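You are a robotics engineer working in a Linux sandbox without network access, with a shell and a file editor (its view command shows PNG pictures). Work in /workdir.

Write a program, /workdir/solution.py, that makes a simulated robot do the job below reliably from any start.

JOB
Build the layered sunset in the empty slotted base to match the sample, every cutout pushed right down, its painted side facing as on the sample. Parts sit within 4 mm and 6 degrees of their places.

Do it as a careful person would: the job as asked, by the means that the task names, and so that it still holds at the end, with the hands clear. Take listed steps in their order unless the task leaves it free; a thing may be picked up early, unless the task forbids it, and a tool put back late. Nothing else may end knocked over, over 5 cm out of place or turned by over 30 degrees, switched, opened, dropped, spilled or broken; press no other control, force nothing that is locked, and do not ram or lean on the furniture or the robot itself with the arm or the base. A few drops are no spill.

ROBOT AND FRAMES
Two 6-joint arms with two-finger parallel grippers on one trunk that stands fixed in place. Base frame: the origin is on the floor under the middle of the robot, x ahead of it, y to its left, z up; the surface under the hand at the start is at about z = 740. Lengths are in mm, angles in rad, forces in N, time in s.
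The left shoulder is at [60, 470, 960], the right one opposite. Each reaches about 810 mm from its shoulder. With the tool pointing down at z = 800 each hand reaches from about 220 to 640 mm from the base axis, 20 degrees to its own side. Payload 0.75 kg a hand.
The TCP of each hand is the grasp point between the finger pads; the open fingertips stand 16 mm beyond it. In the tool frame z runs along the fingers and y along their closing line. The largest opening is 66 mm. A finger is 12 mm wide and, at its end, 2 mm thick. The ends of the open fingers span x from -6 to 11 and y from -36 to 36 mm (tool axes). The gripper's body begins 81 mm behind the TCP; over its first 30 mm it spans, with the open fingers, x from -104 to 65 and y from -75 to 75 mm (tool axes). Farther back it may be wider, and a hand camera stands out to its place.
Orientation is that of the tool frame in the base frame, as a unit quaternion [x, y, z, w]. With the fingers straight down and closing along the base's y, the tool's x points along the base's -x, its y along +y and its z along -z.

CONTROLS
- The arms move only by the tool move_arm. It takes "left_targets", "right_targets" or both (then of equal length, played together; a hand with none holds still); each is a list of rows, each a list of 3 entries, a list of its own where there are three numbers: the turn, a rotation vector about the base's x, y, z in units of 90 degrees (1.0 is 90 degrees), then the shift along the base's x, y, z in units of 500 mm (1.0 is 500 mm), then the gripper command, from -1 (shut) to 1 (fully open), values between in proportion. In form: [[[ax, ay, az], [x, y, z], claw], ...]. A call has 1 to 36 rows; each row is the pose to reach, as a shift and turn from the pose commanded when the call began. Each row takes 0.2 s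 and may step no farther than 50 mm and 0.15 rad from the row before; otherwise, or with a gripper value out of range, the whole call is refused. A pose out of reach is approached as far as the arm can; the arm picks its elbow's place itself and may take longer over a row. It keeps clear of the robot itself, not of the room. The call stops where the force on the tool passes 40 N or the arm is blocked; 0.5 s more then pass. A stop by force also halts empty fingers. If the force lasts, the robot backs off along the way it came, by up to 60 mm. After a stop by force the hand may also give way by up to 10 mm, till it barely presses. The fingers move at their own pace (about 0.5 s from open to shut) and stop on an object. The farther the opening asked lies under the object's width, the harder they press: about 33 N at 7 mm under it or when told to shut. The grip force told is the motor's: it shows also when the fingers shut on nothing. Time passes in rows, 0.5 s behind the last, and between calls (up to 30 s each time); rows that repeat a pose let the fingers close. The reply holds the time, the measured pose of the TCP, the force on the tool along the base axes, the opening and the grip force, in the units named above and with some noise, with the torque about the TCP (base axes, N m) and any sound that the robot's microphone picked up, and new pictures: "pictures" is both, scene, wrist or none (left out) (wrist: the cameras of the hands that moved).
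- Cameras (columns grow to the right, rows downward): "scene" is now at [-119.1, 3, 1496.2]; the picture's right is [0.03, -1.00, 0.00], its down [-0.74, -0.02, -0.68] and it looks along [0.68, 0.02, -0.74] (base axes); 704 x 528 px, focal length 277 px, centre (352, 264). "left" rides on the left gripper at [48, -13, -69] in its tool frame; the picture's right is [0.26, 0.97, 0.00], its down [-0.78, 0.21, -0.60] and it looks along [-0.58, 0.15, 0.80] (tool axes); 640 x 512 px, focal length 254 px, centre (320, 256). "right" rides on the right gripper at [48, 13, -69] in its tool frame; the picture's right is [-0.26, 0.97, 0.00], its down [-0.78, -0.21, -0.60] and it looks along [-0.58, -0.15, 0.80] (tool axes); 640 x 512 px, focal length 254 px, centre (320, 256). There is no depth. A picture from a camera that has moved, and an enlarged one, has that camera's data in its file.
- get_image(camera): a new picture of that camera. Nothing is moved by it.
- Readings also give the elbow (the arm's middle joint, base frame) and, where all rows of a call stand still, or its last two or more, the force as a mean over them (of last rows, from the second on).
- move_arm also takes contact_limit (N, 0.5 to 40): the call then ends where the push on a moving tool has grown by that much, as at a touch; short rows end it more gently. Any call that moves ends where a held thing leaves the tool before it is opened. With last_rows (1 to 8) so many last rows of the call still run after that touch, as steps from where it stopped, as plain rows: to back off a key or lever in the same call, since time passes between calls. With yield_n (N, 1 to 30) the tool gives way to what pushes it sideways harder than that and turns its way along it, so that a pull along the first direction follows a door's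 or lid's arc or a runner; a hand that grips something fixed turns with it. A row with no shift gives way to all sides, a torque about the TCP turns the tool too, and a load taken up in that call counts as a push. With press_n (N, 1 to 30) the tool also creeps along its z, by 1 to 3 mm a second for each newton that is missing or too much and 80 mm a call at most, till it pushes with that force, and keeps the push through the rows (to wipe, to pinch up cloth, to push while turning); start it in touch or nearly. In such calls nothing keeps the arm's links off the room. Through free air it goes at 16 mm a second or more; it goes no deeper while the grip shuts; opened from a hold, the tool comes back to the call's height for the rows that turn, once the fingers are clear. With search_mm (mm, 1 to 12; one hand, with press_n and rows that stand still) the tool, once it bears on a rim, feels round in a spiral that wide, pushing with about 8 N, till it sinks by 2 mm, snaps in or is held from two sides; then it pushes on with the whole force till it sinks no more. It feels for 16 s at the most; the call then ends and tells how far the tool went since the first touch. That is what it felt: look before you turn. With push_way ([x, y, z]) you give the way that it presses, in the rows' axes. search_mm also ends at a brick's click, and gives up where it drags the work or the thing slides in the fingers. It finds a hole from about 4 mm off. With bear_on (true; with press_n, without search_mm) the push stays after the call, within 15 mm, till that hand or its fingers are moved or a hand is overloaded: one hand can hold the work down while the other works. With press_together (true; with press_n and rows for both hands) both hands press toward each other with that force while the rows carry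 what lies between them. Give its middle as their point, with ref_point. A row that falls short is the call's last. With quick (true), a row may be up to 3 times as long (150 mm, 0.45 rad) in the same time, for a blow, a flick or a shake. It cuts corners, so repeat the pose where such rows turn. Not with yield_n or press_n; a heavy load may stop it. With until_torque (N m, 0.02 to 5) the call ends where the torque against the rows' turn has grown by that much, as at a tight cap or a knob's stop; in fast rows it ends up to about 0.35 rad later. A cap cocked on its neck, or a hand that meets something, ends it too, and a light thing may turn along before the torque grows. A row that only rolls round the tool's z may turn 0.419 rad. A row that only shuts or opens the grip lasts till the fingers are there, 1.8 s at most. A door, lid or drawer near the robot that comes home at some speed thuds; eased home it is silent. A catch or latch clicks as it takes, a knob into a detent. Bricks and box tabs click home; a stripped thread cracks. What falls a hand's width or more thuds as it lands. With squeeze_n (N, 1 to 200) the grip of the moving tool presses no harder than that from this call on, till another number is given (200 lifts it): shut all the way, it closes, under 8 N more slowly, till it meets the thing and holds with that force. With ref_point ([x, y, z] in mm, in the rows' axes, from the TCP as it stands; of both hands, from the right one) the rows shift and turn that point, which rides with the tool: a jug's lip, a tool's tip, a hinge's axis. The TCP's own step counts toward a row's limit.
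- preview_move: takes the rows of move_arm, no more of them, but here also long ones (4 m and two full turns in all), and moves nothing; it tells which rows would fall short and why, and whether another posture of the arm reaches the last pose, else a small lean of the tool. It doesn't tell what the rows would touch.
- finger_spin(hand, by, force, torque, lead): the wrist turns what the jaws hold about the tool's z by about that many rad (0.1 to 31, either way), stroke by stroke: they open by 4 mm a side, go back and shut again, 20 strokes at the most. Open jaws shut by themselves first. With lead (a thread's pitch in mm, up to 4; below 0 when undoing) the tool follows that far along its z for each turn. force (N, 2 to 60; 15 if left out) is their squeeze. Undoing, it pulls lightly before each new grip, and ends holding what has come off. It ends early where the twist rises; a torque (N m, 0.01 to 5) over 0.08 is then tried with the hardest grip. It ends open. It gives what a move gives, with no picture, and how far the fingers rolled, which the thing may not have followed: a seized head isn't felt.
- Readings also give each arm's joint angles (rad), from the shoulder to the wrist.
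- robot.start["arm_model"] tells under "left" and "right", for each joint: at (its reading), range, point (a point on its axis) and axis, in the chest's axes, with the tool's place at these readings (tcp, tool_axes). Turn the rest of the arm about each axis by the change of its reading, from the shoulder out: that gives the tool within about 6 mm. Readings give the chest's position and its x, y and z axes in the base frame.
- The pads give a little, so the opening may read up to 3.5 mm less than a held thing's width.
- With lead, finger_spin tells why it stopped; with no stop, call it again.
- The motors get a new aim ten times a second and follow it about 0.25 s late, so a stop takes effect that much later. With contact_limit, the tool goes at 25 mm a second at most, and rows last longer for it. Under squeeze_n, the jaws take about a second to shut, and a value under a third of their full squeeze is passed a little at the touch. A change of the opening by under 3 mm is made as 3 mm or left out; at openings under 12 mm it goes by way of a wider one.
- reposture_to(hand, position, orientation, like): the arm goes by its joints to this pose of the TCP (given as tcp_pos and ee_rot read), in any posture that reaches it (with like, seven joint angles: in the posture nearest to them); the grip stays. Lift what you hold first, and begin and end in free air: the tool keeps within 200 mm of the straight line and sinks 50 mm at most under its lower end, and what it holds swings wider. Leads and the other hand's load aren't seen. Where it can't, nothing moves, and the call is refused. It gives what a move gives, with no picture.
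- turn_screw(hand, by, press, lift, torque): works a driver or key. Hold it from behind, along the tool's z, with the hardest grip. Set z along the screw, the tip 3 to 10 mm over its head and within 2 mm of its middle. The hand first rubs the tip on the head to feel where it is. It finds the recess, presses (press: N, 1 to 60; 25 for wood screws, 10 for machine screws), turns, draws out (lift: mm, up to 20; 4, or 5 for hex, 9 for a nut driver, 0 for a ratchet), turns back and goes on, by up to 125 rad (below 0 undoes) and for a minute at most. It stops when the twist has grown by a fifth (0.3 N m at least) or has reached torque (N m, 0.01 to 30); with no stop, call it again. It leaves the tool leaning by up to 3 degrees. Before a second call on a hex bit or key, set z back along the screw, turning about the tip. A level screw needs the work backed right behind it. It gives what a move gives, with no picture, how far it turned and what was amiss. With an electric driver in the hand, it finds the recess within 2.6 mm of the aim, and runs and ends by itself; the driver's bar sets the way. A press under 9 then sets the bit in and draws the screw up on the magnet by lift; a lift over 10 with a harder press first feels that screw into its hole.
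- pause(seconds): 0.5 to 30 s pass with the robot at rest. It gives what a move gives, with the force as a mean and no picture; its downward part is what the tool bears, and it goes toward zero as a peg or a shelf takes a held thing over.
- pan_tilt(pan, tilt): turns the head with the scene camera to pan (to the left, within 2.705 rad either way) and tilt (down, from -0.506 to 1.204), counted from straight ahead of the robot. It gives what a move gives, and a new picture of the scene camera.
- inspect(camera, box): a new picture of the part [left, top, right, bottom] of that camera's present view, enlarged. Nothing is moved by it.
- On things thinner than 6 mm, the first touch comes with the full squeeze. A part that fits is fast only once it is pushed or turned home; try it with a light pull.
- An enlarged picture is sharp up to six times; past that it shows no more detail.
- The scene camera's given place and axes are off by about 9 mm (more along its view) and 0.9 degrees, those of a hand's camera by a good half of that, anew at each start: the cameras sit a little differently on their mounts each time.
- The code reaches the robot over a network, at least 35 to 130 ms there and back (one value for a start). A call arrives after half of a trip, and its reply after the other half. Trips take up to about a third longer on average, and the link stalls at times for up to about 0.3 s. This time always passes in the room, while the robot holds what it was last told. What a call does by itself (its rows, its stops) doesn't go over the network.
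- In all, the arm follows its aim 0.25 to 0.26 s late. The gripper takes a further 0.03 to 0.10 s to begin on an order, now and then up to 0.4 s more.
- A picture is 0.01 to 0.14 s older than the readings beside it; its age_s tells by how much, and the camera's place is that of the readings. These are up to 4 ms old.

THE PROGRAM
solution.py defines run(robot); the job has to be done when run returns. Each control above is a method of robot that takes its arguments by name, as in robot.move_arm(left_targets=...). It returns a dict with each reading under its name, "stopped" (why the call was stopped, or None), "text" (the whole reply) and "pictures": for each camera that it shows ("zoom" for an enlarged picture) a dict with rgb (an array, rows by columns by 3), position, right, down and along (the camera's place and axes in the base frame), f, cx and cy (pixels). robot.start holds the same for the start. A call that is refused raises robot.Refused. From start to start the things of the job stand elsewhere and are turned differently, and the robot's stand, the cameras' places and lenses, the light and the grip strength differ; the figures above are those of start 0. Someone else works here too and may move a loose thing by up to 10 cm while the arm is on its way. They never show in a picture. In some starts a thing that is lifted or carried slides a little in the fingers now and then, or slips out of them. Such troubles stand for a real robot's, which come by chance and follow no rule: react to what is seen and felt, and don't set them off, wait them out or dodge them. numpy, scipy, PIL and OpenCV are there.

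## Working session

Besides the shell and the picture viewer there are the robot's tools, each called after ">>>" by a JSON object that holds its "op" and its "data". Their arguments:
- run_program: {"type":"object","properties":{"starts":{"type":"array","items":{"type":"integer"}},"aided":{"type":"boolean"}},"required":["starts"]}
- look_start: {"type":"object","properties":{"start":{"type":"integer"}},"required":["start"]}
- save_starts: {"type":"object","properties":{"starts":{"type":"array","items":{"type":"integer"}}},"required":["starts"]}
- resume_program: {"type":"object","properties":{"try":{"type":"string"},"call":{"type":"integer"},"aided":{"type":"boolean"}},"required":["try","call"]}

Start 0 reads:
clock: 0.0
left_tcp_pos: [367.7, 197.5, 1023.4]
left_ee_rot: [0.003, 1.0, 0.007, -0.009]
left_force: [0.7, 0.5, 1.2]
left_ft_torque: [-0.02, -0.03, 0.0]
left_gripper_width: 66.0
left_grip_force: 0.1
left_joint angles: [0.724, 0.194, 0.0, 1.443, 0.002, 1.527, 0.719]
left_elbow: [146.9, 393.0, 1243.0]
right_tcp_pos: [326.6, -134.9, 1050.4]
right_ee_rot: [-0.001, 1.0, -0.009, -0.007]
right_force: [-0.5, -0.8, -0.2]
right_ft_torque: [0.01, 0.0, -0.03]
right_gripper_width: 66.0
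right_grip_force: 0.1
right_joint angles: [0.899, 0.255, 0.0, 1.267, 0.002, 1.642, 0.895]
right_elbow: [143.0, -365.9, 1235.0]
chest position: [0.0, 0.1, 960.1]
chest axes: [[1.0, -0.0004, 0.0], [0.0004, 1.0, 0.0], [0.0, 0.0, 1.0]]
head pan, tilt: [0.033, 0.829]
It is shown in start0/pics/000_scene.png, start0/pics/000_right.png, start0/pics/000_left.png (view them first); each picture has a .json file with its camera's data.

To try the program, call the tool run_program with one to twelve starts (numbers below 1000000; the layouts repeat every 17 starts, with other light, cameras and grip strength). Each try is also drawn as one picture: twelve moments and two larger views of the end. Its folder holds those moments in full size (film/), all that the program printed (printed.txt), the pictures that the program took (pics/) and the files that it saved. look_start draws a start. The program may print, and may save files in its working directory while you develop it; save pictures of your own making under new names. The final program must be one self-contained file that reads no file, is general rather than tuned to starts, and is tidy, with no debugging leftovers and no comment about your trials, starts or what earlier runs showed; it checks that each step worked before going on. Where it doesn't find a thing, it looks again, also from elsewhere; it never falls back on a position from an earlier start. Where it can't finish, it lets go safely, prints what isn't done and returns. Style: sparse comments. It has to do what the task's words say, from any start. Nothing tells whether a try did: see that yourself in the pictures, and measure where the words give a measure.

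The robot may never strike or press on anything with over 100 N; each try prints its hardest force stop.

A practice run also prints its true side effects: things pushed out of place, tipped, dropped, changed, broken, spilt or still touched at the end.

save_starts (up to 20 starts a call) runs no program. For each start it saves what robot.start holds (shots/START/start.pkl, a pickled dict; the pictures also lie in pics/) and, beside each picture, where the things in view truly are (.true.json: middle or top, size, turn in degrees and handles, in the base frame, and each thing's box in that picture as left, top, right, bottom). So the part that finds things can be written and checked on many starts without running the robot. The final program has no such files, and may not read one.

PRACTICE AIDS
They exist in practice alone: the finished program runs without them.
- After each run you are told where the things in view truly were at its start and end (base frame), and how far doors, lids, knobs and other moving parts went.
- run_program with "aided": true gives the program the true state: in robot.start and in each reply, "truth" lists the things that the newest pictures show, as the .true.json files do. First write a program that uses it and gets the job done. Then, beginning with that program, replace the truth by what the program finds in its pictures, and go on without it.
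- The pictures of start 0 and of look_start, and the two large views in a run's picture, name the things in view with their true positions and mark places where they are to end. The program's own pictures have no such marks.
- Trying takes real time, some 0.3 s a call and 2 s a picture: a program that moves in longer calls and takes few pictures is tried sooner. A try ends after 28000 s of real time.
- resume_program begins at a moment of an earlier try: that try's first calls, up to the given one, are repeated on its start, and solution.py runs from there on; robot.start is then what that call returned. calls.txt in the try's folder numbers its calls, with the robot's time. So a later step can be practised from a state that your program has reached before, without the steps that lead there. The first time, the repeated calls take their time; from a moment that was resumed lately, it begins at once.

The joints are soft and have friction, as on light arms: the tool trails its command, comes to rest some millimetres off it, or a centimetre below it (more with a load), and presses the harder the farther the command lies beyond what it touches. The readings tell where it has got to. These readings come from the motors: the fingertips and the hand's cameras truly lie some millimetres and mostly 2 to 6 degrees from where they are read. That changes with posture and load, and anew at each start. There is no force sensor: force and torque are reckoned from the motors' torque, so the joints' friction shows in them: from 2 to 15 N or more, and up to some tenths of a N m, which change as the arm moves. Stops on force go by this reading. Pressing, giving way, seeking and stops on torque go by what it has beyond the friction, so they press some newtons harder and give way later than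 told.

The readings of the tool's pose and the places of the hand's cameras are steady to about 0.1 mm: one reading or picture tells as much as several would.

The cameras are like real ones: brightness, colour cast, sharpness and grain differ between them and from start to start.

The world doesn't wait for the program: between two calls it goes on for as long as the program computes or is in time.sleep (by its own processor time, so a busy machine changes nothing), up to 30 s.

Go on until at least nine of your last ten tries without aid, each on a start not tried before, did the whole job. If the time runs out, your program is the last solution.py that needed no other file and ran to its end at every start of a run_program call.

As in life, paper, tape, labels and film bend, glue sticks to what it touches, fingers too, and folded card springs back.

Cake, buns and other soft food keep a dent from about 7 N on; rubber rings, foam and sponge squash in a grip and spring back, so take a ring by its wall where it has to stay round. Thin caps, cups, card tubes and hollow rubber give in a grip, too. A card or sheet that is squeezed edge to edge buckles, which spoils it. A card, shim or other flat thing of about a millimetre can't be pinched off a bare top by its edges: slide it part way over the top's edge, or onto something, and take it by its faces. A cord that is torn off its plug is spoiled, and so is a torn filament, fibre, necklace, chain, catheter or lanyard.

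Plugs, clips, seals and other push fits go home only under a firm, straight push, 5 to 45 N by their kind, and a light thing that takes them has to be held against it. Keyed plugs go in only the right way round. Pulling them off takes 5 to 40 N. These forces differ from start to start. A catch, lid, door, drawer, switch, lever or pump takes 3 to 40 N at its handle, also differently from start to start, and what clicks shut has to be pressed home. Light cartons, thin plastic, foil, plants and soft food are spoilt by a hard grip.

```bash
cd /workdir; ls -laR . | head -50; cat start0/pics/*.json; nproc; free -g; python3 -c "import cv2, scipy, numpy; print(cv2.__version__, scipy.__version__, numpy.__version__)"
```

```text
.:
total 16
drwxr-xr-x  4 agent agent 4096 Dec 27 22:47 .
drwxr-xr-x 22 root  root  4096 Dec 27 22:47 ..
drwxr-xr-x  2 agent agent 4096 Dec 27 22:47 pics
drwxr-xr-x  3 agent agent 4096 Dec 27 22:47 start0

./pics:
total 8
drwxr-xr-x 2 agent agent 4096 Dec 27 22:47 .
drwxr-xr-x 4 agent agent 4096 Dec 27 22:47 ..

./start0:
total 12
drwxr-xr-x 3 agent agent 4096 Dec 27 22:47 .
drwxr-xr-x 4 agent agent 4096 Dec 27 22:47 ..
drwxr-xr-x 2 agent agent 4096 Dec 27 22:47 pics

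./start0/pics:
total 1532
drwxr-xr-x 2 agent agent   4096 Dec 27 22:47 .
drwxr-xr-x 3 agent agent   4096 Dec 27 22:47 ..
-rw-r--r-- 1 agent agent    195 Jan  1  1970 000_left.json
-rw-r--r-- 1 agent agent 446576 Jan  1  1970 000_left.png
-rw-r--r-- 1 agent agent    199 Jan  1  1970 000_right.json
-rw-r--r-- 1 agent agent 468728 Jan  1  1970 000_right.png
-rw-r--r-- 1 agent agent    194 Jan  1  1970 000_scene.json
-rw-r--r-- 1 agent agent 623963 Jan  1  1970 000_scene.png
{"position": [321.8, 183.5, 1092.4], "right": [-0.2507, 0.9679, 0.0182], "down": [0.7867, 0.1929, 0.5864], "along": [0.564, 0.1613, -0.8099], "f": 254.0, "cx": 320.0, "cy": 256.0, "age_s": 0.033}{"position": [278.2, -119.9, 1120.5], "right": [0.2547, 0.9668, -0.0198], "down": [0.7838, -0.1944, 0.5898], "along": [0.5664, -0.1657, -0.8073], "f": 254.0, "cx": 320.0, "cy": 256.0, "age_s": 0.024}{"position": [-119.1, 3.0, 1496.2], "right": [0.0329, -0.9995, 0.0], "down": [-0.7365, -0.0242, -0.676], "along": [0.6757, 0.0222, -0.7369], "f": 277.2, "cx": 352.0, "cy": 264.0, "age_s": 0.025}2
               total        used        free      shared  buff/cache   available
Mem:               3           0           3           0           0           3
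Swap:              0           0           0
4.12.0 1.16.1 2.3.5
```

View /workdir/start0/pics/000_scene.png

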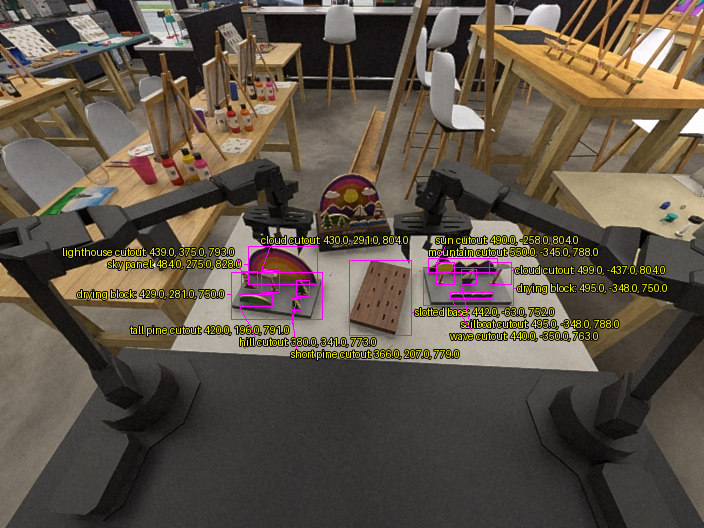

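View /workdir/start0/pics/000_right.png

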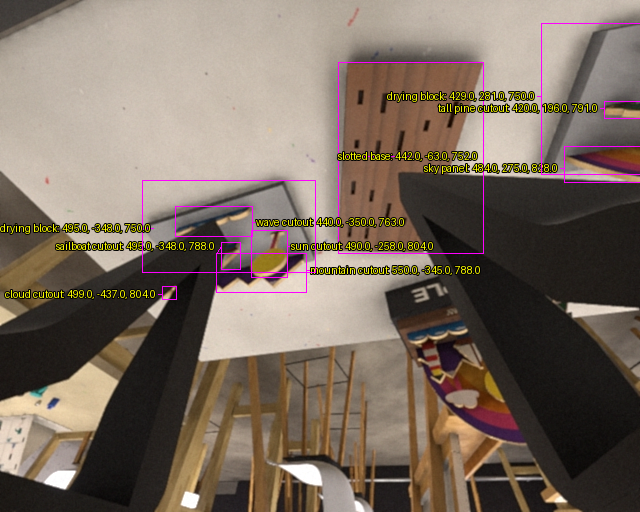

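View /workdir/start0/pics/000_left.png

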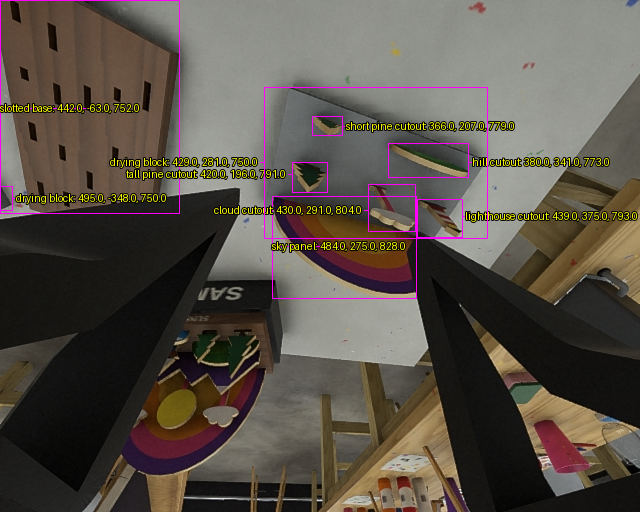

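>>> {"op": "save_starts", "data": {"starts": [0,1,2,3,4,5,6,7,8,9,10,11,12,13,14,15,16]}}

```text
shots/0: start.pkl, pics/000_scene.true.json, pics/000_right.true.json, pics/000_left.true.json
shots/1: start.pkl, pics/000_scene.true.json, pics/000_right.true.json, pics/000_left.true.json
shots/2: start.pkl, pics/000_scene.true.json, pics/000_right.true.json, pics/000_left.true.json
shots/3: start.pkl, pics/000_scene.true.json, pics/000_right.true.json, pics/000_left.true.json
shots/4: start.pkl, pics/000_scene.true.json, pics/000_right.true.json, pics/000_left.true.json
shots/5: start.pkl, pics/000_scene.true.json, pics/000_right.true.json, pics/000_left.true.json
shots/6: start.pkl, pics/000_scene.true.json, pics/000_right.true.json, pics/000_left.true.json
shots/7: start.pkl, pics/000_scene.true.json, pics/000_right.true.json, pics/000_left.true.json
shots/8: start.pkl, pics/000_scene.true.json, pics/000_right.true.json, pics/000_left.true.json
shots/9: start.pkl, pics/000_scene.true.json, pics/000_right.true.json, pics/000_left.true.json
shots/10: start.pkl, pics/000_scene.true.json, pics/000_right.true.json, pics/000_left.true.json
shots/11: start.pkl, pics/000_scene.true.json, pics/000_right.true.json, pics/000_left.true.json
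shots/12: start.pkl, pics/000_scene.true.json, pics/000_right.true.json, pics/000_left.true.json
shots/13: start.pkl, pics/000_scene.true.json, pics/000_right.true.json, pics/000_left.true.json
shots/14: start.pkl, pics/000_scene.true.json, pics/000_right.true.json, pics/000_left.true.json
shots/15: start.pkl, pics/000_scene.true.json, pics/000_right.true.json, pics/000_left.true.json
shots/16: start.pkl, pics/000_scene.true.json, pics/000_right.true.json, pics/000_left.true.json
```

```bash
cd /workdir; ls -R shots/0; cat shots/0/pics/000_scene.true.json; echo; python3 -c "
import pickle
d=pickle.load(open('shots/0/start.pkl','rb'))
for k,v in d.items():
    if k=='pictures':
        for c,p in v.items(): print(c,{kk:(vv.shape if kk=='rgb' else vv) for kk,vv in p.items()})
    else: print(k,':',v)
"
```

```text
shots/0:
pics
start.pkl

shots/0/pics:
000_left.json
000_left.png
000_left.true.json
000_right.json
000_right.png
000_right.true.json
000_scene.json
000_scene.png
000_scene.true.json
{"time_s": 0.0, "things": [{"name": "slotted base", "centre": [442.0, -63.0, 752.0], "size": [260.0, 146.0, 24.0], "yaw": -15.0, "tilt": 0, "foot_top_z": [740.0, 764.0], "box": [349, 260, 411, 335]}, {"name": "sky panel", "centre": [484.0, 275.0, 828.0], "size": [240.0, 6.0, 164.0], "yaw": -96.0, "tilt": 0, "foot_top_z": [746.0, 910.0], "box": [248, 246, 317, 284]}, {"name": "lighthouse cutout", "centre": [439.0, 375.0, 793.0], "size": [44.0, 6.0, 95.0], "yaw": -96.0, "tilt": 0, "foot_top_z": [746.0, 841.0], "box": [241, 271, 257, 289]}, {"name": "cloud cutout", "centre": [430.0, 291.0, 804.0], "size": [52.0, 6.0, 116.0], "yaw": -96.0, "tilt": 0, "foot_top_z": [746.0, 862.0], "box": [261, 270, 279, 292]}, {"name": "tall pine cutout", "centre": [420.0, 196.0, 791.0], "size": [44.0,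 6.0, 90.0], "yaw": -96.0, "tilt": 0, "foot_top_z": [746.0, 836.0], "box": [296, 280, 309, 296]}, {"name": "hill cutout", "centre": [380.0, 341.0, 773.0], "size": [108.0, 6.0, 54.0], "yaw": -96.0, "tilt": 0, "foot_top_z": [746.0, 800.0], "box": [239, 294, 272, 306]}, {"name": "short pine cutout", "centre": [366.0, 207.0, 779.0], "size": [34.0, 6.0, 66.0], "yaw": -96.0, "tilt": 0, "foot_top_z": [746.0, 812.0], "box": [291, 298, 301, 310]}, {"name": "mountain cutout", "centre": [550.0, -345.0, 788.0], "size": [236.0, 6.0, 84.0], "yaw": -87.0, "tilt": 0, "foot_top_z": [746.0, 830.0], "box": [428, 258, 497, 272]}, {"name": "sun cutout", "centre": [490.0, -258.0, 804.0], "size": [54.0, 6.0, 117.0], "yaw": -87.0, "tilt": 0, "foot_top_z": [746.0, 863.0], "box": [436, 262, 454, 284]}, {"name": "sailboat cutout", "centre": [495.0, -348.0, 788.0], "size": [50.0, 6.0, 84.0], "yaw": -87.0, "tilt": 0, "foot_top_z": [746.0, 830.0], "box": [461, 269, 476, 284]}, {"name": "cloud cutout", "centre": [499.0, -437.0, 804.0], "size": [52.0, 6.0, 116.0], "yaw": -87.0, "tilt": 0, "foot_top_z": [746.0, 862.0], "box": [489, 262, 511, 284]}, {"name": "wave cutout", "centre": [440.0, -350.0, 763.0], "size": [136.0, 6.0, 35.0], "yaw": -87.0, "tilt": 0, "foot_top_z": [746.0, 781.0], "box": [450, 292, 493, 298]}, {"name": "drying block", "centre": [429.0, 281.0, 750.0], "size": [260.0, 150.0, 20.0], "yaw": -96.0, "tilt": 0, "foot_top_z": [740.0, 760.0], "box": [231, 272, 322, 319]}, {"name": "drying block", "centre": [495.0, -348.0, 750.0], "size": [260.0, 150.0, 20.0], "yaw": -87.0, "tilt": 0, "foot_top_z": [740.0, 760.0], "box": [423, 267, 513, 305]}]}
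stopped : None
text : clock: 0.0
left_tcp_pos: [367.7, 197.5, 1023.4]
left_ee_rot: [0.003, 1.0, 0.007, -0.009]
left_force: [0.7, 0.5, 1.2]
left_ft_torque: [-0.02, -0.03, 0.0]
left_gripper_width: 66.0
left_grip_force: 0.1
left_joint angles: [0.724, 0.194, 0.0, 1.443, 0.002, 1.527, 0.719]
left_elbow: [146.9, 393.0, 1243.0]
right_tcp_pos: [326.6, -134.9, 1050.4]
right_ee_rot: [-0.001, 1.0, -0.009, -0.007]
right_force: [-0.5, -0.8, -0.2]
right_ft_torque: [0.01, 0.0, -0.03]
right_gripper_width: 66.0
right_grip_force: 0.1
right_joint angles: [0.899, 0.255, 0.0, 1.267, 0.002, 1.642, 0.895]
right_elbow: [143.0, -365.9, 1235.0]
chest position: [0.0, 0.1, 960.1]
chest axes: [[1.0, -0.0004, 0.0], [0.0004, 1.0, 0.0], [0.0, 0.0, 1.0]]
head pan, tilt: [0.033, 0.829]
clock : 0.0
left_tcp_pos : [367.7, 197.5, 1023.4]
left_ee_rot : [0.003, 1.0, 0.007, -0.009]
left_force : [0.7, 0.5, 1.2]
left_ft_torque : [-0.02, -0.03, 0.0]
left_gripper_width : 66.0
left_grip_force : 0.1
left_joint angles : [0.724, 0.194, 0.0, 1.443, 0.002, 1.527, 0.719]
left_elbow : [146.9, 393.0, 1243.0]
right_tcp_pos : [326.6, -134.9, 1050.4]
right_ee_rot : [-0.001, 1.0, -0.009, -0.007]
right_force : [-0.5, -0.8, -0.2]
right_ft_torque : [0.01, 0.0, -0.03]
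right_gripper_width : 66.0
right_grip_force : 0.1
right_joint angles : [0.899, 0.255, 0.0, 1.267, 0.002, 1.642, 0.895]
right_elbow : [143.0, -365.9, 1235.0]
chest position : [0.0, 0.1, 960.1]
chest axes : [[1.0, -0.0004, 0.0], [0.0004, 1.0, 0.0], [0.0, 0.0, 1.0]]
head pan, tilt : [0.033, 0.829]
scene {'position': array([-119.1,    3. , 1496.2]), 'right': array([ 0.0329, -0.9995,  0.    ]), 'down': array([-0.7365, -0.0242, -0.676 ]), 'along': array([ 0.6757,  0.0222, -0.7369]), 'f': 277.2, 'cx': 352.0, 'cy': 264.0, 'age_s': 0.025, 'rgb': (528, 704, 3)}
right {'position': array([ 278.2, -119.9, 1120.5]), 'right': array([ 0.2547,  0.9668, -0.0198]), 'down': array([ 0.7838, -0.1944,  0.5898]), 'along': array([ 0.5664, -0.1657, -0.8073]), 'f': 254.0, 'cx': 320.0, 'cy': 256.0, 'age_s': 0.024, 'rgb': (512, 640, 3)}
left {'position': array([ 321.8,  183.5, 1092.4]), 'right': array([-0.2507,  0.9679,  0.0182]), 'down': array([0.7867, 0.1929, 0.5864]), 'along': array([ 0.564 ,  0.1613, -0.8099]), 'f': 254.0, 'cx': 320.0, 'cy': 256.0, 'age_s': 0.033, 'rgb': (512, 640, 3)}
arm_model : {'left': {'at': [0.72361, 0.19391, 0.0, 1.44391, 0.0014, 1.52734, 0.71838], 'range': [[-3.05433, 3.05433], [-1.81514, 1.22173], [0.0, 0.0], [0.03491, 3.10669], [-3.05433, 3.05433], [-1.8326, 2.19911], [-3.05433, 3.05433]], 'point': [[60.0, 470.0, -48.0], [60.0, 470.0, 0.0], [60.0, 470.0, 0.0], [147.1, 393.0, 282.9], [296.6, 260.9, 269.5], [371.4, 194.8, 262.8], [369.5, 196.4, 158.1]], 'axis': [[0.0, 0.0, -1.0], [0.6621, 0.7494, 0.0], [0.0, 0.0, 0.0], [0.6621, 0.7494, 0.0], [-0.7477, 0.6607, 0.0669], [0.6621, 0.7494, -0.0014], [0.0185, -0.0145, 0.9997]], 'slides': [False, False, False, False, False, False, False], 'tcp': [367.8, 197.7, 63.2], 'tool_axes': [[-0.9998, 0.0042, 0.0177], [0.0045, 0.9999, 0.0144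], [-0.0177, 0.0145, -0.9997]]}, 'right': {'at': [0.89884, 0.25429, 0.0, 1.26746, 0.00105, 1.64218, 0.89535], 'range': [[-3.05433, 3.05433], [-1.81514, 1.22173], [0.0, 0.0], [0.03491, 3.10669], [-3.05433, 3.05433], [-1.8326, 2.19911], [-3.05433, 3.05433]], 'point': [[60.0, -470.0, -48.1], [60.0, -470.0, 0.0], [60.0, -470.0, 0.0], [142.9, -365.8, 275.4], [267.2, -209.5, 285.2], [329.4, -131.4, 290.1], [327.9, -133.1, 185.4]], 'axis': [[0.0, 0.0, 1.0], [-0.7826, 0.6226, 0.0], [0.0, 0.0, 0.0], [-0.7826, 0.6226, 0.0], [0.6218, 0.7816, 0.0491], [-0.7826, 0.6225, 0.001], [-0.0147, -0.0168, -0.9998]], 'slides': [False, False, False, False, False, False, False], 'tcp': [326.5, -134.7, 90.4], 'tool_axes': [[-0.9999, -0.0027, 0.0139], [-0.0029, 0.9999, -0.0168], [-0.0139, -0.0168, -0.9998]]}}
```

>>> {"op": "look_start", "data": {"start": 1}}

```text
clock: 0.0
left_tcp_pos: [413.9, 370.8, 1031.8]
left_ee_rot: [0.001, 1.0, 0.004, -0.01]
left_force: [-0.2, 0.0, -0.9]
left_ft_torque: [0.01, 0.0, 0.01]
left_gripper_width: 66.1
left_grip_force: 0.1
left_joint angles: [0.274, 0.044, 0.0, 1.611, -0.002, 1.506, 0.272]
left_elbow: [130.1, 449.8, 1257.0]
right_tcp_pos: [283.9, -49.6, 1080.3]
right_ee_rot: [-0.003, 1.0, -0.011, -0.006]
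right_force: [0.1, 0.6, 0.3]
right_ft_torque: [0.02, 0.0, -0.01]
right_gripper_width: 66.1
right_grip_force: 0.0
right_joint angles: [1.08, 0.485, 0.0, 0.806, 0.002, 1.874, 1.075]
right_elbow: [150.9, -299.9, 1197.1]
chest position: [0.1, -0.0, 959.9]
chest axes: [[1.0, -0.0004, 0.0], [0.0004, 1.0, 0.0], [0.0, 0.0, 1.0]]
head pan, tilt: [0.19, 0.988]
pictures: runs/002_start1/pics/000_scene.png, runs/002_start1/pics/000_right.png, runs/002_start1/pics/000_left.png
```

```bash
cd /workdir; python3 -c "
import json
for s in range(17):
    print('---',s)
    seen={}
    for c in ['scene','left','right']:
        d=json.load(open(f'shots/{s}/pics/000_{c}.true.json'))
        for t in d['things']:
            seen[(t['name'],tuple(t['centre']))]=t
    for k,t in seen.items(): print(t['name'],t['centre'],t['size'],t['yaw'],t['tilt'],t['foot_top_z'], {kk:t[kk] for kk in t if kk not in('name','centre','size','yaw','tilt','foot_top_z','box')})
"
```

```text
--- 0
slotted base [442.0, -63.0, 752.0] [260.0, 146.0, 24.0] -15.0 0 [740.0, 764.0] {}
sky panel [484.0, 275.0, 828.0] [240.0, 6.0, 164.0] -96.0 0 [746.0, 910.0] {}
lighthouse cutout [439.0, 375.0, 793.0] [44.0, 6.0, 95.0] -96.0 0 [746.0, 841.0] {}
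cloud cutout [430.0, 291.0, 804.0] [52.0, 6.0, 116.0] -96.0 0 [746.0, 862.0] {}
tall pine cutout [420.0, 196.0, 791.0] [44.0, 6.0, 90.0] -96.0 0 [746.0, 836.0] {}
hill cutout [380.0, 341.0, 773.0] [108.0, 6.0, 54.0] -96.0 0 [746.0, 800.0] {}
short pine cutout [366.0, 207.0, 779.0] [34.0, 6.0, 66.0] -96.0 0 [746.0, 812.0] {}
mountain cutout [550.0, -345.0, 788.0] [236.0, 6.0, 84.0] -87.0 0 [746.0, 830.0] {}
sun cutout [490.0, -258.0, 804.0] [54.0, 6.0, 117.0] -87.0 0 [746.0, 863.0] {}
sailboat cutout [495.0, -348.0, 788.0] [50.0, 6.0, 84.0] -87.0 0 [746.0, 830.0] {}
cloud cutout [499.0, -437.0, 804.0] [52.0, 6.0, 116.0] -87.0 0 [746.0, 862.0] {}
wave cutout [440.0, -350.0, 763.0] [136.0, 6.0, 35.0] -87.0 0 [746.0, 781.0] {}
drying block [429.0, 281.0, 750.0] [260.0, 150.0, 20.0] -96.0 0 [740.0, 760.0] {}
drying block [495.0, -348.0, 750.0] [260.0, 150.0, 20.0] -87.0 0 [740.0, 760.0] {}
--- 1
slotted base [420.0, 88.0, 752.0] [260.0, 146.0, 24.0] -95.0 0 [740.0, 764.0] {}
sky panel [520.0, 398.0, 828.0] [240.0, 6.0, 164.0] -94.0 0 [746.0, 910.0] {}
lighthouse cutout [471.0, 496.0, 793.0] [44.0, 6.0, 95.0] -94.0 0 [746.0, 841.0] {}
cloud cutout [465.0, 411.0, 804.0] [52.0, 6.0, 116.0] -94.0 0 [746.0, 862.0] {}
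tall pine cutout [459.0, 317.0, 791.0] [44.0, 6.0, 90.0] -94.0 0 [746.0, 836.0] {}
hill cutout [414.0, 460.0, 773.0] [108.0, 6.0, 54.0] -94.0 0 [746.0, 800.0] {}
short pine cutout [405.0, 325.0, 779.0] [34.0, 6.0, 66.0] -94.0 0 [746.0, 812.0] {}
mountain cutout [526.0, -243.0, 788.0] [236.0, 6.0, 84.0] -108.0 0 [746.0, 830.0] {}
sun cutout [501.0, -141.0, 804.0] [54.0, 6.0, 117.0] -108.0 0 [746.0, 863.0] {}
sailboat cutout [473.0, -227.0, 788.0] [50.0, 6.0, 84.0] -108.0 0 [746.0, 830.0] {}
cloud cutout [446.0, -312.0, 804.0] [52.0, 6.0, 116.0] -108.0 0 [746.0, 862.0] {}
wave cutout [421.0, -210.0, 763.0] [136.0, 6.0, 35.0] -108.0 0 [746.0, 781.0] {}
drying block [465.0, 401.0, 750.0] [260.0, 150.0, 20.0] -94.0 0 [740.0, 760.0] {}
drying block [473.0, -227.0, 750.0] [260.0, 150.0, 20.0] -108.0 0 [740.0, 760.0] {}
--- 2
slotted base [476.0, 75.0, 752.0] [260.0, 146.0, 24.0] -32.0 0 [740.0, 764.0] {}
sky panel [507.0, 371.0, 828.0] [240.0, 6.0, 164.0] -114.0 0 [746.0, 910.0] {}
lighthouse cutout [495.0, 480.0, 793.0] [44.0, 6.0, 95.0] -114.0 0 [746.0, 841.0] {}
cloud cutout [460.0, 402.0, 804.0] [52.0, 6.0, 116.0] -114.0 0 [746.0, 862.0] {}
tall pine cutout [422.0, 315.0, 791.0] [44.0, 6.0, 90.0] -114.0 0 [746.0, 836.0] {}
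hill cutout [428.0, 466.0, 773.0] [108.0, 6.0, 54.0] -114.0 0 [746.0, 800.0] {}
short pine cutout [374.0, 342.0, 779.0] [34.0, 6.0, 66.0] -114.0 0 [746.0, 812.0] {}
mountain cutout [588.0, -276.0, 788.0] [236.0, 6.0, 84.0] -75.0 0 [746.0, 830.0] {}
sun cutout [512.0, -203.0, 804.0] [54.0, 6.0, 117.0] -75.0 0 [746.0, 863.0] {}
sailboat cutout [535.0, -290.0, 788.0] [50.0, 6.0, 84.0] -75.0 0 [746.0, 830.0] {}
cloud cutout [557.0, -377.0, 804.0] [52.0, 6.0, 116.0] -75.0 0 [746.0, 862.0] {}
wave cutout [481.0, -304.0, 763.0] [136.0, 6.0, 35.0] -75.0 0 [746.0, 781.0] {}
drying block [456.0, 393.0, 750.0] [260.0, 150.0, 20.0] -114.0 0 [740.0, 760.0] {}
drying block [535.0, -290.0, 750.0] [260.0, 150.0, 20.0] -75.0 0 [740.0, 760.0] {}
--- 3
slotted base [376.0, -63.0, 752.0] [260.0, 146.0, 24.0] -167.0 0 [740.0, 764.0] {}
sky panel [432.0, 195.0, 828.0] [240.0, 6.0, 164.0] -113.0 0 [746.0, 910.0] {}
lighthouse cutout [418.0, 304.0, 793.0] [44.0, 6.0, 95.0] -113.0 0 [746.0, 841.0] {}
cloud cutout [385.0, 226.0, 804.0] [52.0, 6.0, 116.0] -113.0 0 [746.0, 862.0] {}
tall pine cutout [348.0, 138.0, 791.0] [44.0, 6.0, 90.0] -113.0 0 [746.0, 836.0] {}
hill cutout [352.0, 289.0, 773.0] [108.0, 6.0, 54.0] -113.0 0 [746.0, 800.0] {}
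short pine cutout [300.0, 164.0, 779.0] [34.0, 6.0, 66.0] -113.0 0 [746.0, 812.0] {}
mountain cutout [456.0, -336.0, 788.0] [236.0, 6.0, 84.0] -94.0 0 [746.0, 830.0] {}
sun cutout [407.0, -242.0, 804.0] [54.0, 6.0, 117.0] -94.0 0 [746.0, 863.0] {}
sailboat cutout [401.0, -332.0, 788.0] [50.0, 6.0, 84.0] -94.0 0 [746.0, 830.0] {}
cloud cutout [395.0, -422.0, 804.0] [52.0, 6.0, 116.0] -94.0 0 [746.0, 862.0] {}
wave cutout [346.0, -328.0, 763.0] [136.0, 6.0, 35.0] -94.0 0 [746.0, 781.0] {}
drying block [381.0, 217.0, 750.0] [260.0, 150.0, 20.0] -113.0 0 [740.0, 760.0] {}
drying block [401.0, -332.0, 750.0] [260.0, 150.0, 20.0] -94.0 0 [740.0, 760.0] {}
glued sunset sample [706.0, -57.0, 862.0] [280.0, 160.0, 244.0] -84.0 0 [740.0, 984.0] {}
--- 4
slotted base [336.0, 46.0, 752.0] [260.0, 146.0, 24.0] -179.0 0 [740.0, 764.0] {}
sky panel [479.0, 273.0, 828.0] [240.0, 6.0, 164.0] -107.0 0 [746.0, 910.0] {}
lighthouse cutout [455.0, 381.0, 793.0] [44.0, 6.0, 95.0] -107.0 0 [746.0, 841.0] {}
cloud cutout [430.0, 299.0, 804.0] [52.0, 6.0, 116.0] -107.0 0 [746.0, 862.0] {}
tall pine cutout [401.0, 209.0, 791.0] [44.0, 6.0, 90.0] -107.0 0 [746.0, 836.0] {}
hill cutout [391.0, 359.0, 773.0] [108.0, 6.0, 54.0] -107.0 0 [746.0, 800.0] {}
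short pine cutout [350.0, 230.0, 779.0] [34.0, 6.0, 66.0] -107.0 0 [746.0, 812.0] {}
mountain cutout [422.0, -211.0, 788.0] [236.0, 6.0, 84.0] -73.0 0 [746.0, 830.0] {}
sun cutout [343.0, -141.0, 804.0] [54.0, 6.0, 117.0] -73.0 0 [746.0, 863.0] {}
sailboat cutout [369.0, -227.0, 788.0] [50.0, 6.0, 84.0] -73.0 0 [746.0, 830.0] {}
cloud cutout [396.0, -313.0, 804.0] [52.0, 6.0, 116.0] -73.0 0 [746.0, 862.0] {}
wave cutout [317.0, -243.0, 763.0] [136.0, 6.0, 35.0] -73.0 0 [746.0, 781.0] {}
drying block [427.0, 290.0, 750.0] [260.0, 150.0, 20.0] -107.0 0 [740.0, 760.0] {}
drying block [369.0, -227.0, 750.0] [260.0, 150.0, 20.0] -73.0 0 [740.0, 760.0] {}
glued sunset sample [639.0, -31.0, 862.0] [280.0, 160.0, 244.0] -92.0 0 [740.0, 984.0] {}
--- 5
slotted base [516.0, 55.0, 752.0] [260.0, 146.0, 24.0] -174.0 0 [740.0, 764.0] {}
sky panel [490.0, 334.0, 828.0] [240.0, 6.0, 164.0] -108.0 0 [746.0, 910.0] {}
lighthouse cutout [467.0, 441.0, 793.0] [44.0, 6.0, 95.0] -108.0 0 [746.0, 841.0] {}
cloud cutout [441.0, 361.0, 804.0] [52.0, 6.0, 116.0] -108.0 0 [746.0, 862.0] {}
tall pine cutout [411.0, 270.0, 791.0] [44.0, 6.0, 90.0] -108.0 0 [746.0, 836.0] {}
hill cutout [402.0, 420.0, 773.0] [108.0, 6.0, 54.0] -108.0 0 [746.0, 800.0] {}
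short pine cutout [361.0, 292.0, 779.0] [34.0, 6.0, 66.0] -108.0 0 [746.0, 812.0] {}
mountain cutout [437.0, -255.0, 788.0] [236.0, 6.0, 84.0] -56.0 0 [746.0, 830.0] {}
sun cutout [341.0, -211.0, 804.0] [54.0, 6.0, 117.0] -56.0 0 [746.0, 863.0] {}
sailboat cutout [391.0, -286.0, 788.0] [50.0, 6.0, 84.0] -56.0 0 [746.0, 830.0] {}
cloud cutout [442.0, -360.0, 804.0] [52.0, 6.0, 116.0] -56.0 0 [746.0, 862.0] {}
wave cutout [346.0, -317.0, 763.0] [136.0, 6.0, 35.0] -56.0 0 [746.0, 781.0] {}
drying block [438.0, 351.0, 750.0] [260.0, 150.0, 20.0] -108.0 0 [740.0, 760.0] {}
drying block [391.0, -286.0, 750.0] [260.0, 150.0, 20.0] -56.0 0 [740.0, 760.0] {}
--- 6
slotted base [455.0, 82.0, 752.0] [260.0, 146.0, 24.0] -5.0 0 [740.0, 764.0] {}
sky panel [587.0, 320.0, 828.0] [240.0, 6.0, 164.0] -95.0 0 [746.0, 910.0] {}
lighthouse cutout [540.0, 419.0, 793.0] [44.0, 6.0, 95.0] -95.0 0 [746.0, 841.0] {}
cloud cutout [533.0, 335.0, 804.0] [52.0, 6.0, 116.0] -95.0 0 [746.0, 862.0] {}
tall pine cutout [524.0, 240.0, 791.0] [44.0, 6.0, 90.0] -95.0 0 [746.0, 836.0] {}
hill cutout [482.0, 384.0, 773.0] [108.0, 6.0, 54.0] -95.0 0 [746.0, 800.0] {}
short pine cutout [470.0, 250.0, 779.0] [34.0, 6.0, 66.0] -95.0 0 [746.0, 812.0] {}
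mountain cutout [459.0, -192.0, 788.0] [236.0, 6.0, 84.0] -94.0 0 [746.0, 830.0] {}
sun cutout [410.0, -98.0, 804.0] [54.0, 6.0, 117.0] -94.0 0 [746.0, 863.0] {}
sailboat cutout [404.0, -188.0, 788.0] [50.0, 6.0, 84.0] -94.0 0 [746.0, 830.0] {}
cloud cutout [398.0, -278.0, 804.0] [52.0, 6.0, 116.0] -94.0 0 [746.0, 862.0] {}
wave cutout [349.0, -185.0, 763.0] [136.0, 6.0, 35.0] -94.0 0 [746.0, 781.0] {}
drying block [532.0, 325.0, 750.0] [260.0, 150.0, 20.0] -95.0 0 [740.0, 760.0] {}
drying block [404.0, -188.0, 750.0] [260.0, 150.0, 20.0] -94.0 0 [740.0, 760.0] {}
--- 7
slotted base [398.0, 38.0, 752.0] [260.0, 146.0, 24.0] -126.0 0 [740.0, 764.0] {}
sky panel [380.0, 405.0, 828.0] [240.0, 6.0, 164.0] -78.0 0 [746.0, 910.0] {}
lighthouse cutout [306.0, 486.0, 793.0] [44.0, 6.0, 95.0] -78.0 0 [746.0, 841.0] {}
cloud cutout [324.0, 403.0, 804.0] [52.0, 6.0, 116.0] -78.0 0 [746.0, 862.0] {}
tall pine cutout [345.0, 310.0, 791.0] [44.0, 6.0, 90.0] -78.0 0 [746.0, 836.0] {}
hill cutout [261.0, 436.0, 773.0] [108.0, 6.0, 54.0] -78.0 0 [746.0, 800.0] {}
short pine cutout [290.0, 304.0, 779.0] [34.0, 6.0, 66.0] -78.0 0 [746.0, 812.0] {}
mountain cutout [399.0, -259.0, 788.0] [236.0, 6.0, 84.0] -64.0 0 [746.0, 830.0] {}
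sun cutout [310.0, -202.0, 804.0] [54.0, 6.0, 117.0] -64.0 0 [746.0, 863.0] {}
sailboat cutout [350.0, -283.0, 788.0] [50.0, 6.0, 84.0] -64.0 0 [746.0, 830.0] {}
cloud cutout [389.0, -364.0, 804.0] [52.0, 6.0, 116.0] -64.0 0 [746.0, 862.0] {}
wave cutout [300.0, -307.0, 763.0] [136.0, 6.0, 35.0] -64.0 0 [746.0, 781.0] {}
drying block [327.0, 394.0, 750.0] [260.0, 150.0, 20.0] -78.0 0 [740.0, 760.0] {}
drying block [350.0, -283.0, 750.0] [260.0, 150.0, 20.0] -64.0 0 [740.0, 760.0] {}
glued sunset sample [687.0, 39.0, 862.0] [280.0, 160.0, 244.0] -83.0 0 [740.0, 984.0] {}
--- 8
slotted base [529.0, -12.0, 752.0] [260.0, 146.0, 24.0] 92.0 0 [740.0, 764.0] {}
sky panel [561.0, 302.0, 828.0] [240.0, 6.0, 164.0] -87.0 0 [746.0, 910.0] {}
lighthouse cutout [502.0, 394.0, 793.0] [44.0, 6.0, 95.0] -87.0 0 [746.0, 841.0] {}
cloud cutout [506.0, 309.0, 804.0] [52.0, 6.0, 116.0] -87.0 0 [746.0, 862.0] {}
tall pine cutout [510.0, 214.0, 791.0] [44.0, 6.0, 90.0] -87.0 0 [746.0, 836.0] {}
hill cutout [449.0, 352.0, 773.0] [108.0, 6.0, 54.0] -87.0 0 [746.0, 800.0] {}
short pine cutout [455.0, 217.0, 779.0] [34.0, 6.0, 66.0] -87.0 0 [746.0, 812.0] {}
mountain cutout [467.0, -337.0, 788.0] [236.0, 6.0, 84.0] -73.0 0 [746.0, 830.0] {}
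sun cutout [387.0, -267.0, 804.0] [54.0, 6.0, 117.0] -73.0 0 [746.0, 863.0] {}
sailboat cutout [414.0, -353.0, 788.0] [50.0, 6.0, 84.0] -73.0 0 [746.0, 830.0] {}
cloud cutout [441.0, -439.0, 804.0] [52.0, 6.0, 116.0] -73.0 0 [746.0, 862.0] {}
wave cutout [362.0, -370.0, 763.0] [136.0, 6.0, 35.0] -73.0 0 [746.0, 781.0] {}
drying block [506.0, 299.0, 750.0] [260.0, 150.0, 20.0] -87.0 0 [740.0, 760.0] {}
glued sunset sample [713.0, 64.0, 862.0] [280.0, 160.0, 244.0] -92.0 0 [740.0, 984.0] {}
drying block [414.0, -353.0, 750.0] [260.0, 150.0, 20.0] -73.0 0 [740.0, 760.0] {}
--- 9
slotted base [448.0, -5.0, 752.0] [260.0, 146.0, 24.0] 36.0 0 [740.0, 764.0] {}
sky panel [366.0, 308.0, 828.0] [240.0, 6.0, 164.0] -97.0 0 [746.0, 910.0] {}
lighthouse cutout [323.0, 409.0, 793.0] [44.0, 6.0, 95.0] -97.0 0 [746.0, 841.0] {}
cloud cutout [313.0, 325.0, 804.0] [52.0, 6.0, 116.0] -97.0 0 [746.0, 862.0] {}
tall pine cutout [301.0, 230.0, 791.0] [44.0, 6.0, 90.0] -97.0 0 [746.0, 836.0] {}
hill cutout [263.0, 376.0, 773.0] [108.0, 6.0, 54.0] -97.0 0 [746.0, 800.0] {}
short pine cutout [247.0, 242.0, 779.0] [34.0, 6.0, 66.0] -97.0 0 [746.0, 812.0] {}
mountain cutout [457.0, -286.0, 788.0] [236.0, 6.0, 84.0] -74.0 0 [746.0, 830.0] {}
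sun cutout [379.0, -215.0, 804.0] [54.0, 6.0, 117.0] -74.0 0 [746.0, 863.0] {}
sailboat cutout [404.0, -301.0, 788.0] [50.0, 6.0, 84.0] -74.0 0 [746.0, 830.0] {}
cloud cutout [430.0, -388.0, 804.0] [52.0, 6.0, 116.0] -74.0 0 [746.0, 862.0] {}
wave cutout [351.0, -317.0, 763.0] [136.0, 6.0, 35.0] -74.0 0 [746.0, 781.0] {}
drying block [311.0, 315.0, 750.0] [260.0, 150.0, 20.0] -97.0 0 [740.0, 760.0] {}
drying block [404.0, -301.0, 750.0] [260.0, 150.0, 20.0] -74.0 0 [740.0, 760.0] {}
--- 10
slotted base [427.0, -1.0, 752.0] [260.0, 146.0, 24.0] -37.0 0 [740.0, 764.0] {}
sky panel [341.0, 320.0, 828.0] [240.0, 6.0, 164.0] -95.0 0 [746.0, 910.0] {}
lighthouse cutout [294.0, 419.0, 793.0] [44.0, 6.0, 95.0] -95.0 0 [746.0, 841.0] {}
cloud cutout [287.0, 335.0, 804.0] [52.0, 6.0, 116.0] -95.0 0 [746.0, 862.0] {}
tall pine cutout [279.0, 240.0, 791.0] [44.0, 6.0, 90.0] -95.0 0 [746.0, 836.0] {}
hill cutout [236.0, 384.0, 773.0] [108.0, 6.0, 54.0] -95.0 0 [746.0, 800.0] {}
short pine cutout [225.0, 250.0, 779.0] [34.0, 6.0, 66.0] -95.0 0 [746.0, 812.0] {}
mountain cutout [437.0, -347.0, 788.0] [236.0, 6.0, 84.0] -110.0 0 [746.0, 830.0] {}
sun cutout [416.0, -244.0, 804.0] [54.0, 6.0, 117.0] -110.0 0 [746.0, 863.0] {}
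sailboat cutout [385.0, -328.0, 788.0] [50.0, 6.0, 84.0] -110.0 0 [746.0, 830.0] {}
cloud cutout [355.0, -413.0, 804.0] [52.0, 6.0, 116.0] -110.0 0 [746.0, 862.0] {}
wave cutout [334.0, -310.0, 763.0] [136.0, 6.0, 35.0] -110.0 0 [746.0, 781.0] {}
drying block [286.0, 325.0, 750.0] [260.0, 150.0, 20.0] -95.0 0 [740.0, 760.0] {}
drying block [385.0, -328.0, 750.0] [260.0, 150.0, 20.0] -110.0 0 [740.0, 760.0] {}
--- 11
slotted base [369.0, 66.0, 752.0] [260.0, 146.0, 24.0] 90.0 0 [740.0, 764.0] {}
sky panel [421.0, 416.0, 828.0] [240.0, 6.0, 164.0] -84.0 0 [746.0, 910.0] {}
lighthouse cutout [356.0, 505.0, 793.0] [44.0, 6.0, 95.0] -84.0 0 [746.0, 841.0] {}
cloud cutout [365.0, 421.0, 804.0] [52.0, 6.0, 116.0] -84.0 0 [746.0, 862.0] {}
tall pine cutout [375.0, 326.0, 791.0] [44.0, 6.0, 90.0] -84.0 0 [746.0, 836.0] {}
hill cutout [306.0, 460.0, 773.0] [108.0, 6.0, 54.0] -84.0 0 [746.0, 800.0] {}
short pine cutout [319.0, 325.0, 779.0] [34.0, 6.0, 66.0] -84.0 0 [746.0, 812.0] {}
mountain cutout [537.0, -248.0, 788.0] [236.0, 6.0, 84.0] -109.0 0 [746.0, 830.0] {}
sun cutout [515.0, -145.0, 804.0] [54.0, 6.0, 117.0] -109.0 0 [746.0, 863.0] {}
sailboat cutout [485.0, -230.0, 788.0] [50.0, 6.0, 84.0] -109.0 0 [746.0, 830.0] {}
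cloud cutout [456.0, -315.0, 804.0] [52.0, 6.0, 116.0] -109.0 0 [746.0, 862.0] {}
wave cutout [434.0, -211.0, 763.0] [136.0, 6.0, 35.0] -109.0 0 [746.0, 781.0] {}
drying block [366.0, 411.0, 750.0] [260.0, 150.0, 20.0] -84.0 0 [740.0, 760.0] {}
drying block [485.0, -230.0, 750.0] [260.0, 150.0, 20.0] -109.0 0 [740.0, 760.0] {}
glued sunset sample [593.0, 166.0, 862.0] [280.0, 160.0, 244.0] -70.0 0 [740.0, 984.0] {}
--- 12
slotted base [345.0, 44.0, 752.0] [260.0, 146.0, 24.0] -170.0 0 [740.0, 764.0] {}
sky panel [363.0, 348.0, 828.0] [240.0, 6.0, 164.0] -73.0 0 [746.0, 910.0] {}
lighthouse cutout [282.0, 423.0, 793.0] [44.0, 6.0, 95.0] -73.0 0 [746.0, 841.0] {}
cloud cutout [307.0, 341.0, 804.0] [52.0, 6.0, 116.0] -73.0 0 [746.0, 862.0] {}
tall pine cutout [335.0, 250.0, 791.0] [44.0, 6.0, 90.0] -73.0 0 [746.0, 836.0] {}
hill cutout [242.0, 368.0, 773.0] [108.0, 6.0, 54.0] -73.0 0 [746.0, 800.0] {}
short pine cutout [281.0, 239.0, 779.0] [34.0, 6.0, 66.0] -73.0 0 [746.0, 812.0] {}
mountain cutout [476.0, -299.0, 788.0] [236.0, 6.0, 84.0] -106.0 0 [746.0, 830.0] {}
sun cutout [449.0, -197.0, 804.0] [54.0, 6.0, 117.0] -106.0 0 [746.0, 863.0] {}
sailboat cutout [424.0, -283.0, 788.0] [50.0, 6.0, 84.0] -106.0 0 [746.0, 830.0] {}
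cloud cutout [399.0, -370.0, 804.0] [52.0, 6.0, 116.0] -106.0 0 [746.0, 862.0] {}
wave cutout [371.0, -268.0, 763.0] [136.0, 6.0, 35.0] -106.0 0 [746.0, 781.0] {}
drying block [310.0, 332.0, 750.0] [260.0, 150.0, 20.0] -73.0 0 [740.0, 760.0] {}
drying block [424.0, -283.0, 750.0] [260.0, 150.0, 20.0] -106.0 0 [740.0, 760.0] {}
glued sunset sample [631.0, 139.0, 862.0] [280.0, 160.0, 244.0] -102.0 0 [740.0, 984.0] {}
--- 13
slotted base [430.0, 125.0, 752.0] [260.0, 146.0, 24.0] 176.0 0 [740.0, 764.0] {}
sky panel [441.0, 447.0, 828.0] [240.0, 6.0, 164.0] -64.0 0 [746.0, 910.0] {}
lighthouse cutout [349.0, 508.0, 793.0] [44.0, 6.0, 95.0] -64.0 0 [746.0, 841.0] {}
cloud cutout [387.0, 432.0, 804.0] [52.0, 6.0, 116.0] -64.0 0 [746.0, 862.0] {}
tall pine cutout [429.0, 347.0, 791.0] [44.0, 6.0, 90.0] -64.0 0 [746.0, 836.0] {}
hill cutout [318.0, 448.0, 773.0] [108.0, 6.0, 54.0] -64.0 0 [746.0, 800.0] {}
short pine cutout [377.0, 327.0, 779.0] [34.0, 6.0, 66.0] -64.0 0 [746.0, 812.0] {}
mountain cutout [443.0, -106.0, 788.0] [236.0, 6.0, 84.0] -66.0 0 [746.0, 830.0] {}
sun cutout [357.0, -46.0, 804.0] [54.0, 6.0, 117.0] -66.0 0 [746.0, 863.0] {}
sailboat cutout [393.0, -128.0, 788.0] [50.0, 6.0, 84.0] -66.0 0 [746.0, 830.0] {}
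cloud cutout [429.0, -210.0, 804.0] [52.0, 6.0, 116.0] -66.0 0 [746.0, 862.0] {}
wave cutout [343.0, -150.0, 763.0] [136.0, 6.0, 35.0] -66.0 0 [746.0, 781.0] {}
drying block [393.0, -128.0, 750.0] [260.0, 150.0, 20.0] -66.0 0 [740.0, 760.0] {}
drying block [391.0, 423.0, 750.0] [260.0, 150.0, 20.0] -64.0 0 [740.0, 760.0] {}
glued sunset sample [736.0, 80.0, 862.0] [280.0, 160.0, 244.0] -81.0 0 [740.0, 984.0] {}
--- 14
slotted base [497.0, 16.0, 752.0] [260.0, 146.0, 24.0] 175.0 0 [740.0, 764.0] {}
sky panel [478.0, 305.0, 828.0] [240.0, 6.0, 164.0] -94.0 0 [746.0, 910.0] {}
lighthouse cutout [430.0, 404.0, 793.0] [44.0, 6.0, 95.0] -94.0 0 [746.0, 841.0] {}
cloud cutout [424.0, 319.0, 804.0] [52.0, 6.0, 116.0] -94.0 0 [746.0, 862.0] {}
tall pine cutout [417.0, 224.0, 791.0] [44.0, 6.0, 90.0] -94.0 0 [746.0, 836.0] {}
hill cutout [372.0, 368.0, 773.0] [108.0, 6.0, 54.0] -94.0 0 [746.0, 800.0] {}
short pine cutout [363.0, 233.0, 779.0] [34.0, 6.0, 66.0] -94.0 0 [746.0, 812.0] {}
mountain cutout [671.0, -330.0, 788.0] [236.0, 6.0, 84.0] -94.0 0 [746.0, 830.0] {}
sun cutout [622.0, -237.0, 804.0] [54.0, 6.0, 117.0] -94.0 0 [746.0, 863.0] {}
sailboat cutout [616.0, -327.0, 788.0] [50.0, 6.0, 84.0] -94.0 0 [746.0, 830.0] {}
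cloud cutout [611.0, -417.0, 804.0] [52.0, 6.0, 116.0] -94.0 0 [746.0, 862.0] {}
wave cutout [561.0, -324.0, 763.0] [136.0, 6.0, 35.0] -94.0 0 [746.0, 781.0] {}
drying block [423.0, 309.0, 750.0] [260.0, 150.0, 20.0] -94.0 0 [740.0, 760.0] {}
--- 15
slotted base [442.0, 127.0, 752.0] [260.0, 146.0, 24.0] -57.0 0 [740.0, 764.0] {}
sky panel [486.0, 445.0, 828.0] [240.0, 6.0, 164.0] -92.0 0 [746.0, 910.0] {}
lighthouse cutout [435.0, 542.0, 793.0] [44.0, 6.0, 95.0] -92.0 0 [746.0, 841.0] {}
cloud cutout [431.0, 457.0, 804.0] [52.0, 6.0, 116.0] -92.0 0 [746.0, 862.0] {}
tall pine cutout [427.0, 362.0, 791.0] [44.0, 6.0, 90.0] -92.0 0 [746.0, 836.0] {}
hill cutout [378.0, 504.0, 773.0] [108.0, 6.0, 54.0] -92.0 0 [746.0, 800.0] {}
short pine cutout [373.0, 369.0, 779.0] [34.0, 6.0, 66.0] -92.0 0 [746.0, 812.0] {}
mountain cutout [346.0, -211.0, 788.0] [236.0, 6.0, 84.0] -80.0 0 [746.0, 830.0] {}
sun cutout [276.0, -132.0, 804.0] [54.0, 6.0, 117.0] -80.0 0 [746.0, 863.0] {}
sailboat cutout [292.0, -220.0, 788.0] [50.0, 6.0, 84.0] -80.0 0 [746.0, 830.0] {}
cloud cutout [307.0, -309.0, 804.0] [52.0, 6.0, 116.0] -80.0 0 [746.0, 862.0] {}
wave cutout [238.0, -230.0, 763.0] [136.0, 6.0, 35.0] -80.0 0 [746.0, 781.0] {}
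drying block [431.0, 447.0, 750.0] [260.0, 150.0, 20.0] -92.0 0 [740.0, 760.0] {}
drying block [292.0, -220.0, 750.0] [260.0, 150.0, 20.0] -80.0 0 [740.0, 760.0] {}
glued sunset sample [699.0, 54.0, 862.0] [280.0, 160.0, 244.0] -84.0 0 [740.0, 984.0] {}
--- 16
slotted base [352.0, -26.0, 752.0] [260.0, 146.0, 24.0] -154.0 0 [740.0, 764.0] {}
sky panel [460.0, 293.0, 828.0] [240.0, 6.0, 164.0] -90.0 0 [746.0, 910.0] {}
lighthouse cutout [405.0, 388.0, 793.0] [44.0, 6.0, 95.0] -90.0 0 [746.0, 841.0] {}
cloud cutout [405.0, 303.0, 804.0] [52.0, 6.0, 116.0] -90.0 0 [746.0, 862.0] {}
tall pine cutout [406.0, 208.0, 791.0] [44.0, 6.0, 90.0] -90.0 0 [746.0, 836.0] {}
hill cutout [350.0, 348.0, 773.0] [108.0, 6.0, 54.0] -90.0 0 [746.0, 800.0] {}
short pine cutout [351.0, 213.0, 779.0] [34.0, 6.0, 66.0] -90.0 0 [746.0, 812.0] {}
mountain cutout [383.0, -305.0, 788.0] [236.0, 6.0, 84.0] -66.0 0 [746.0, 830.0] {}
sun cutout [297.0, -245.0, 804.0] [54.0, 6.0, 117.0] -66.0 0 [746.0, 863.0] {}
sailboat cutout [333.0, -327.0, 788.0] [50.0, 6.0, 84.0] -66.0 0 [746.0, 830.0] {}
cloud cutout [369.0, -410.0, 804.0] [52.0, 6.0, 116.0] -66.0 0 [746.0, 862.0] {}
wave cutout [283.0, -349.0, 763.0] [136.0, 6.0, 35.0] -66.0 0 [746.0, 781.0] {}
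drying block [405.0, 293.0, 750.0] [260.0, 150.0, 20.0] -90.0 0 [740.0, 760.0] {}
drying block [333.0, -327.0, 750.0] [260.0, 150.0, 20.0] -66.0 0 [740.0, 760.0] {}
```

View /workdir/runs/002_start1/pics/000_scene.png

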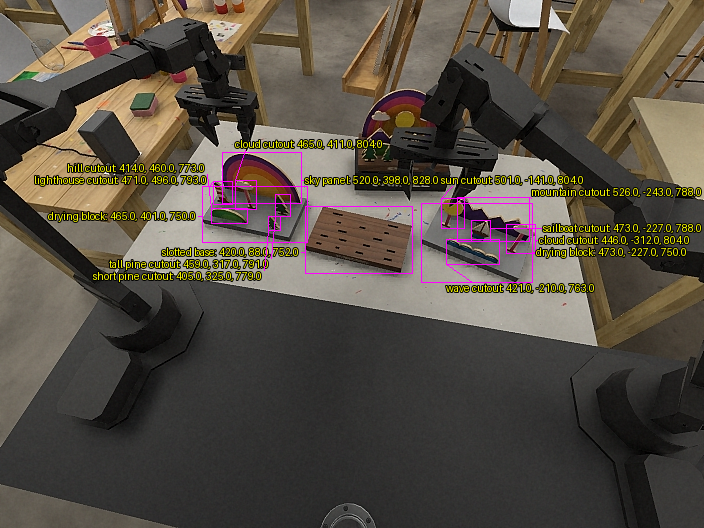

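```bash
cd /workdir; cat > solution.py <<'EOF'
import numpy as np, pickle
from PIL import Image
def run(robot):
    s=robot.start
    print(s.keys())
    print(s.get('truth'))
    def rows(d,n,rot=(0,0,0)):
        return [[[r*(i+1)/n for r in rot],[x*(i+1)/n/500 for x in d],1] for i in range(n)]
    l=np.array([250,450,1100])-s['left_tcp_pos']
    r=np.array([250,-450,1100])-s['right_tcp_pos']
    o=robot.move_arm(left_targets=rows(l,14),right_targets=rows(r,14))
    print(o['text'])
    o=robot.pan_tilt(pan=0,tilt=0.85)
    print(o['text'])
    print(o.keys())
    p=o['pictures']['scene']
    def proj(X):
        d=np.array(X)-p['position']
        return p['cx']+p['f']*d@p['right']/(d@p['along']),p['cy']+p['f']*d@p['down']/(d@p['along'])
    for t in o['truth']['things'] if isinstance(o['truth'],dict) else o['truth']:
        if t['name'] in('slotted base','drying block','glued sunset sample'):
            u,v=proj(t['centre'])
            z=robot.inspect(camera='scene',box=[int(u-60),int(v-45),int(u+60),int(v+45)])
            print(z['text']); print({k:(v.shape if k=='rgb' else v) for k,v in z['pictures']['zoom'].items()})
    print(o['truth'])
EOF
```

```text
(no output)
```

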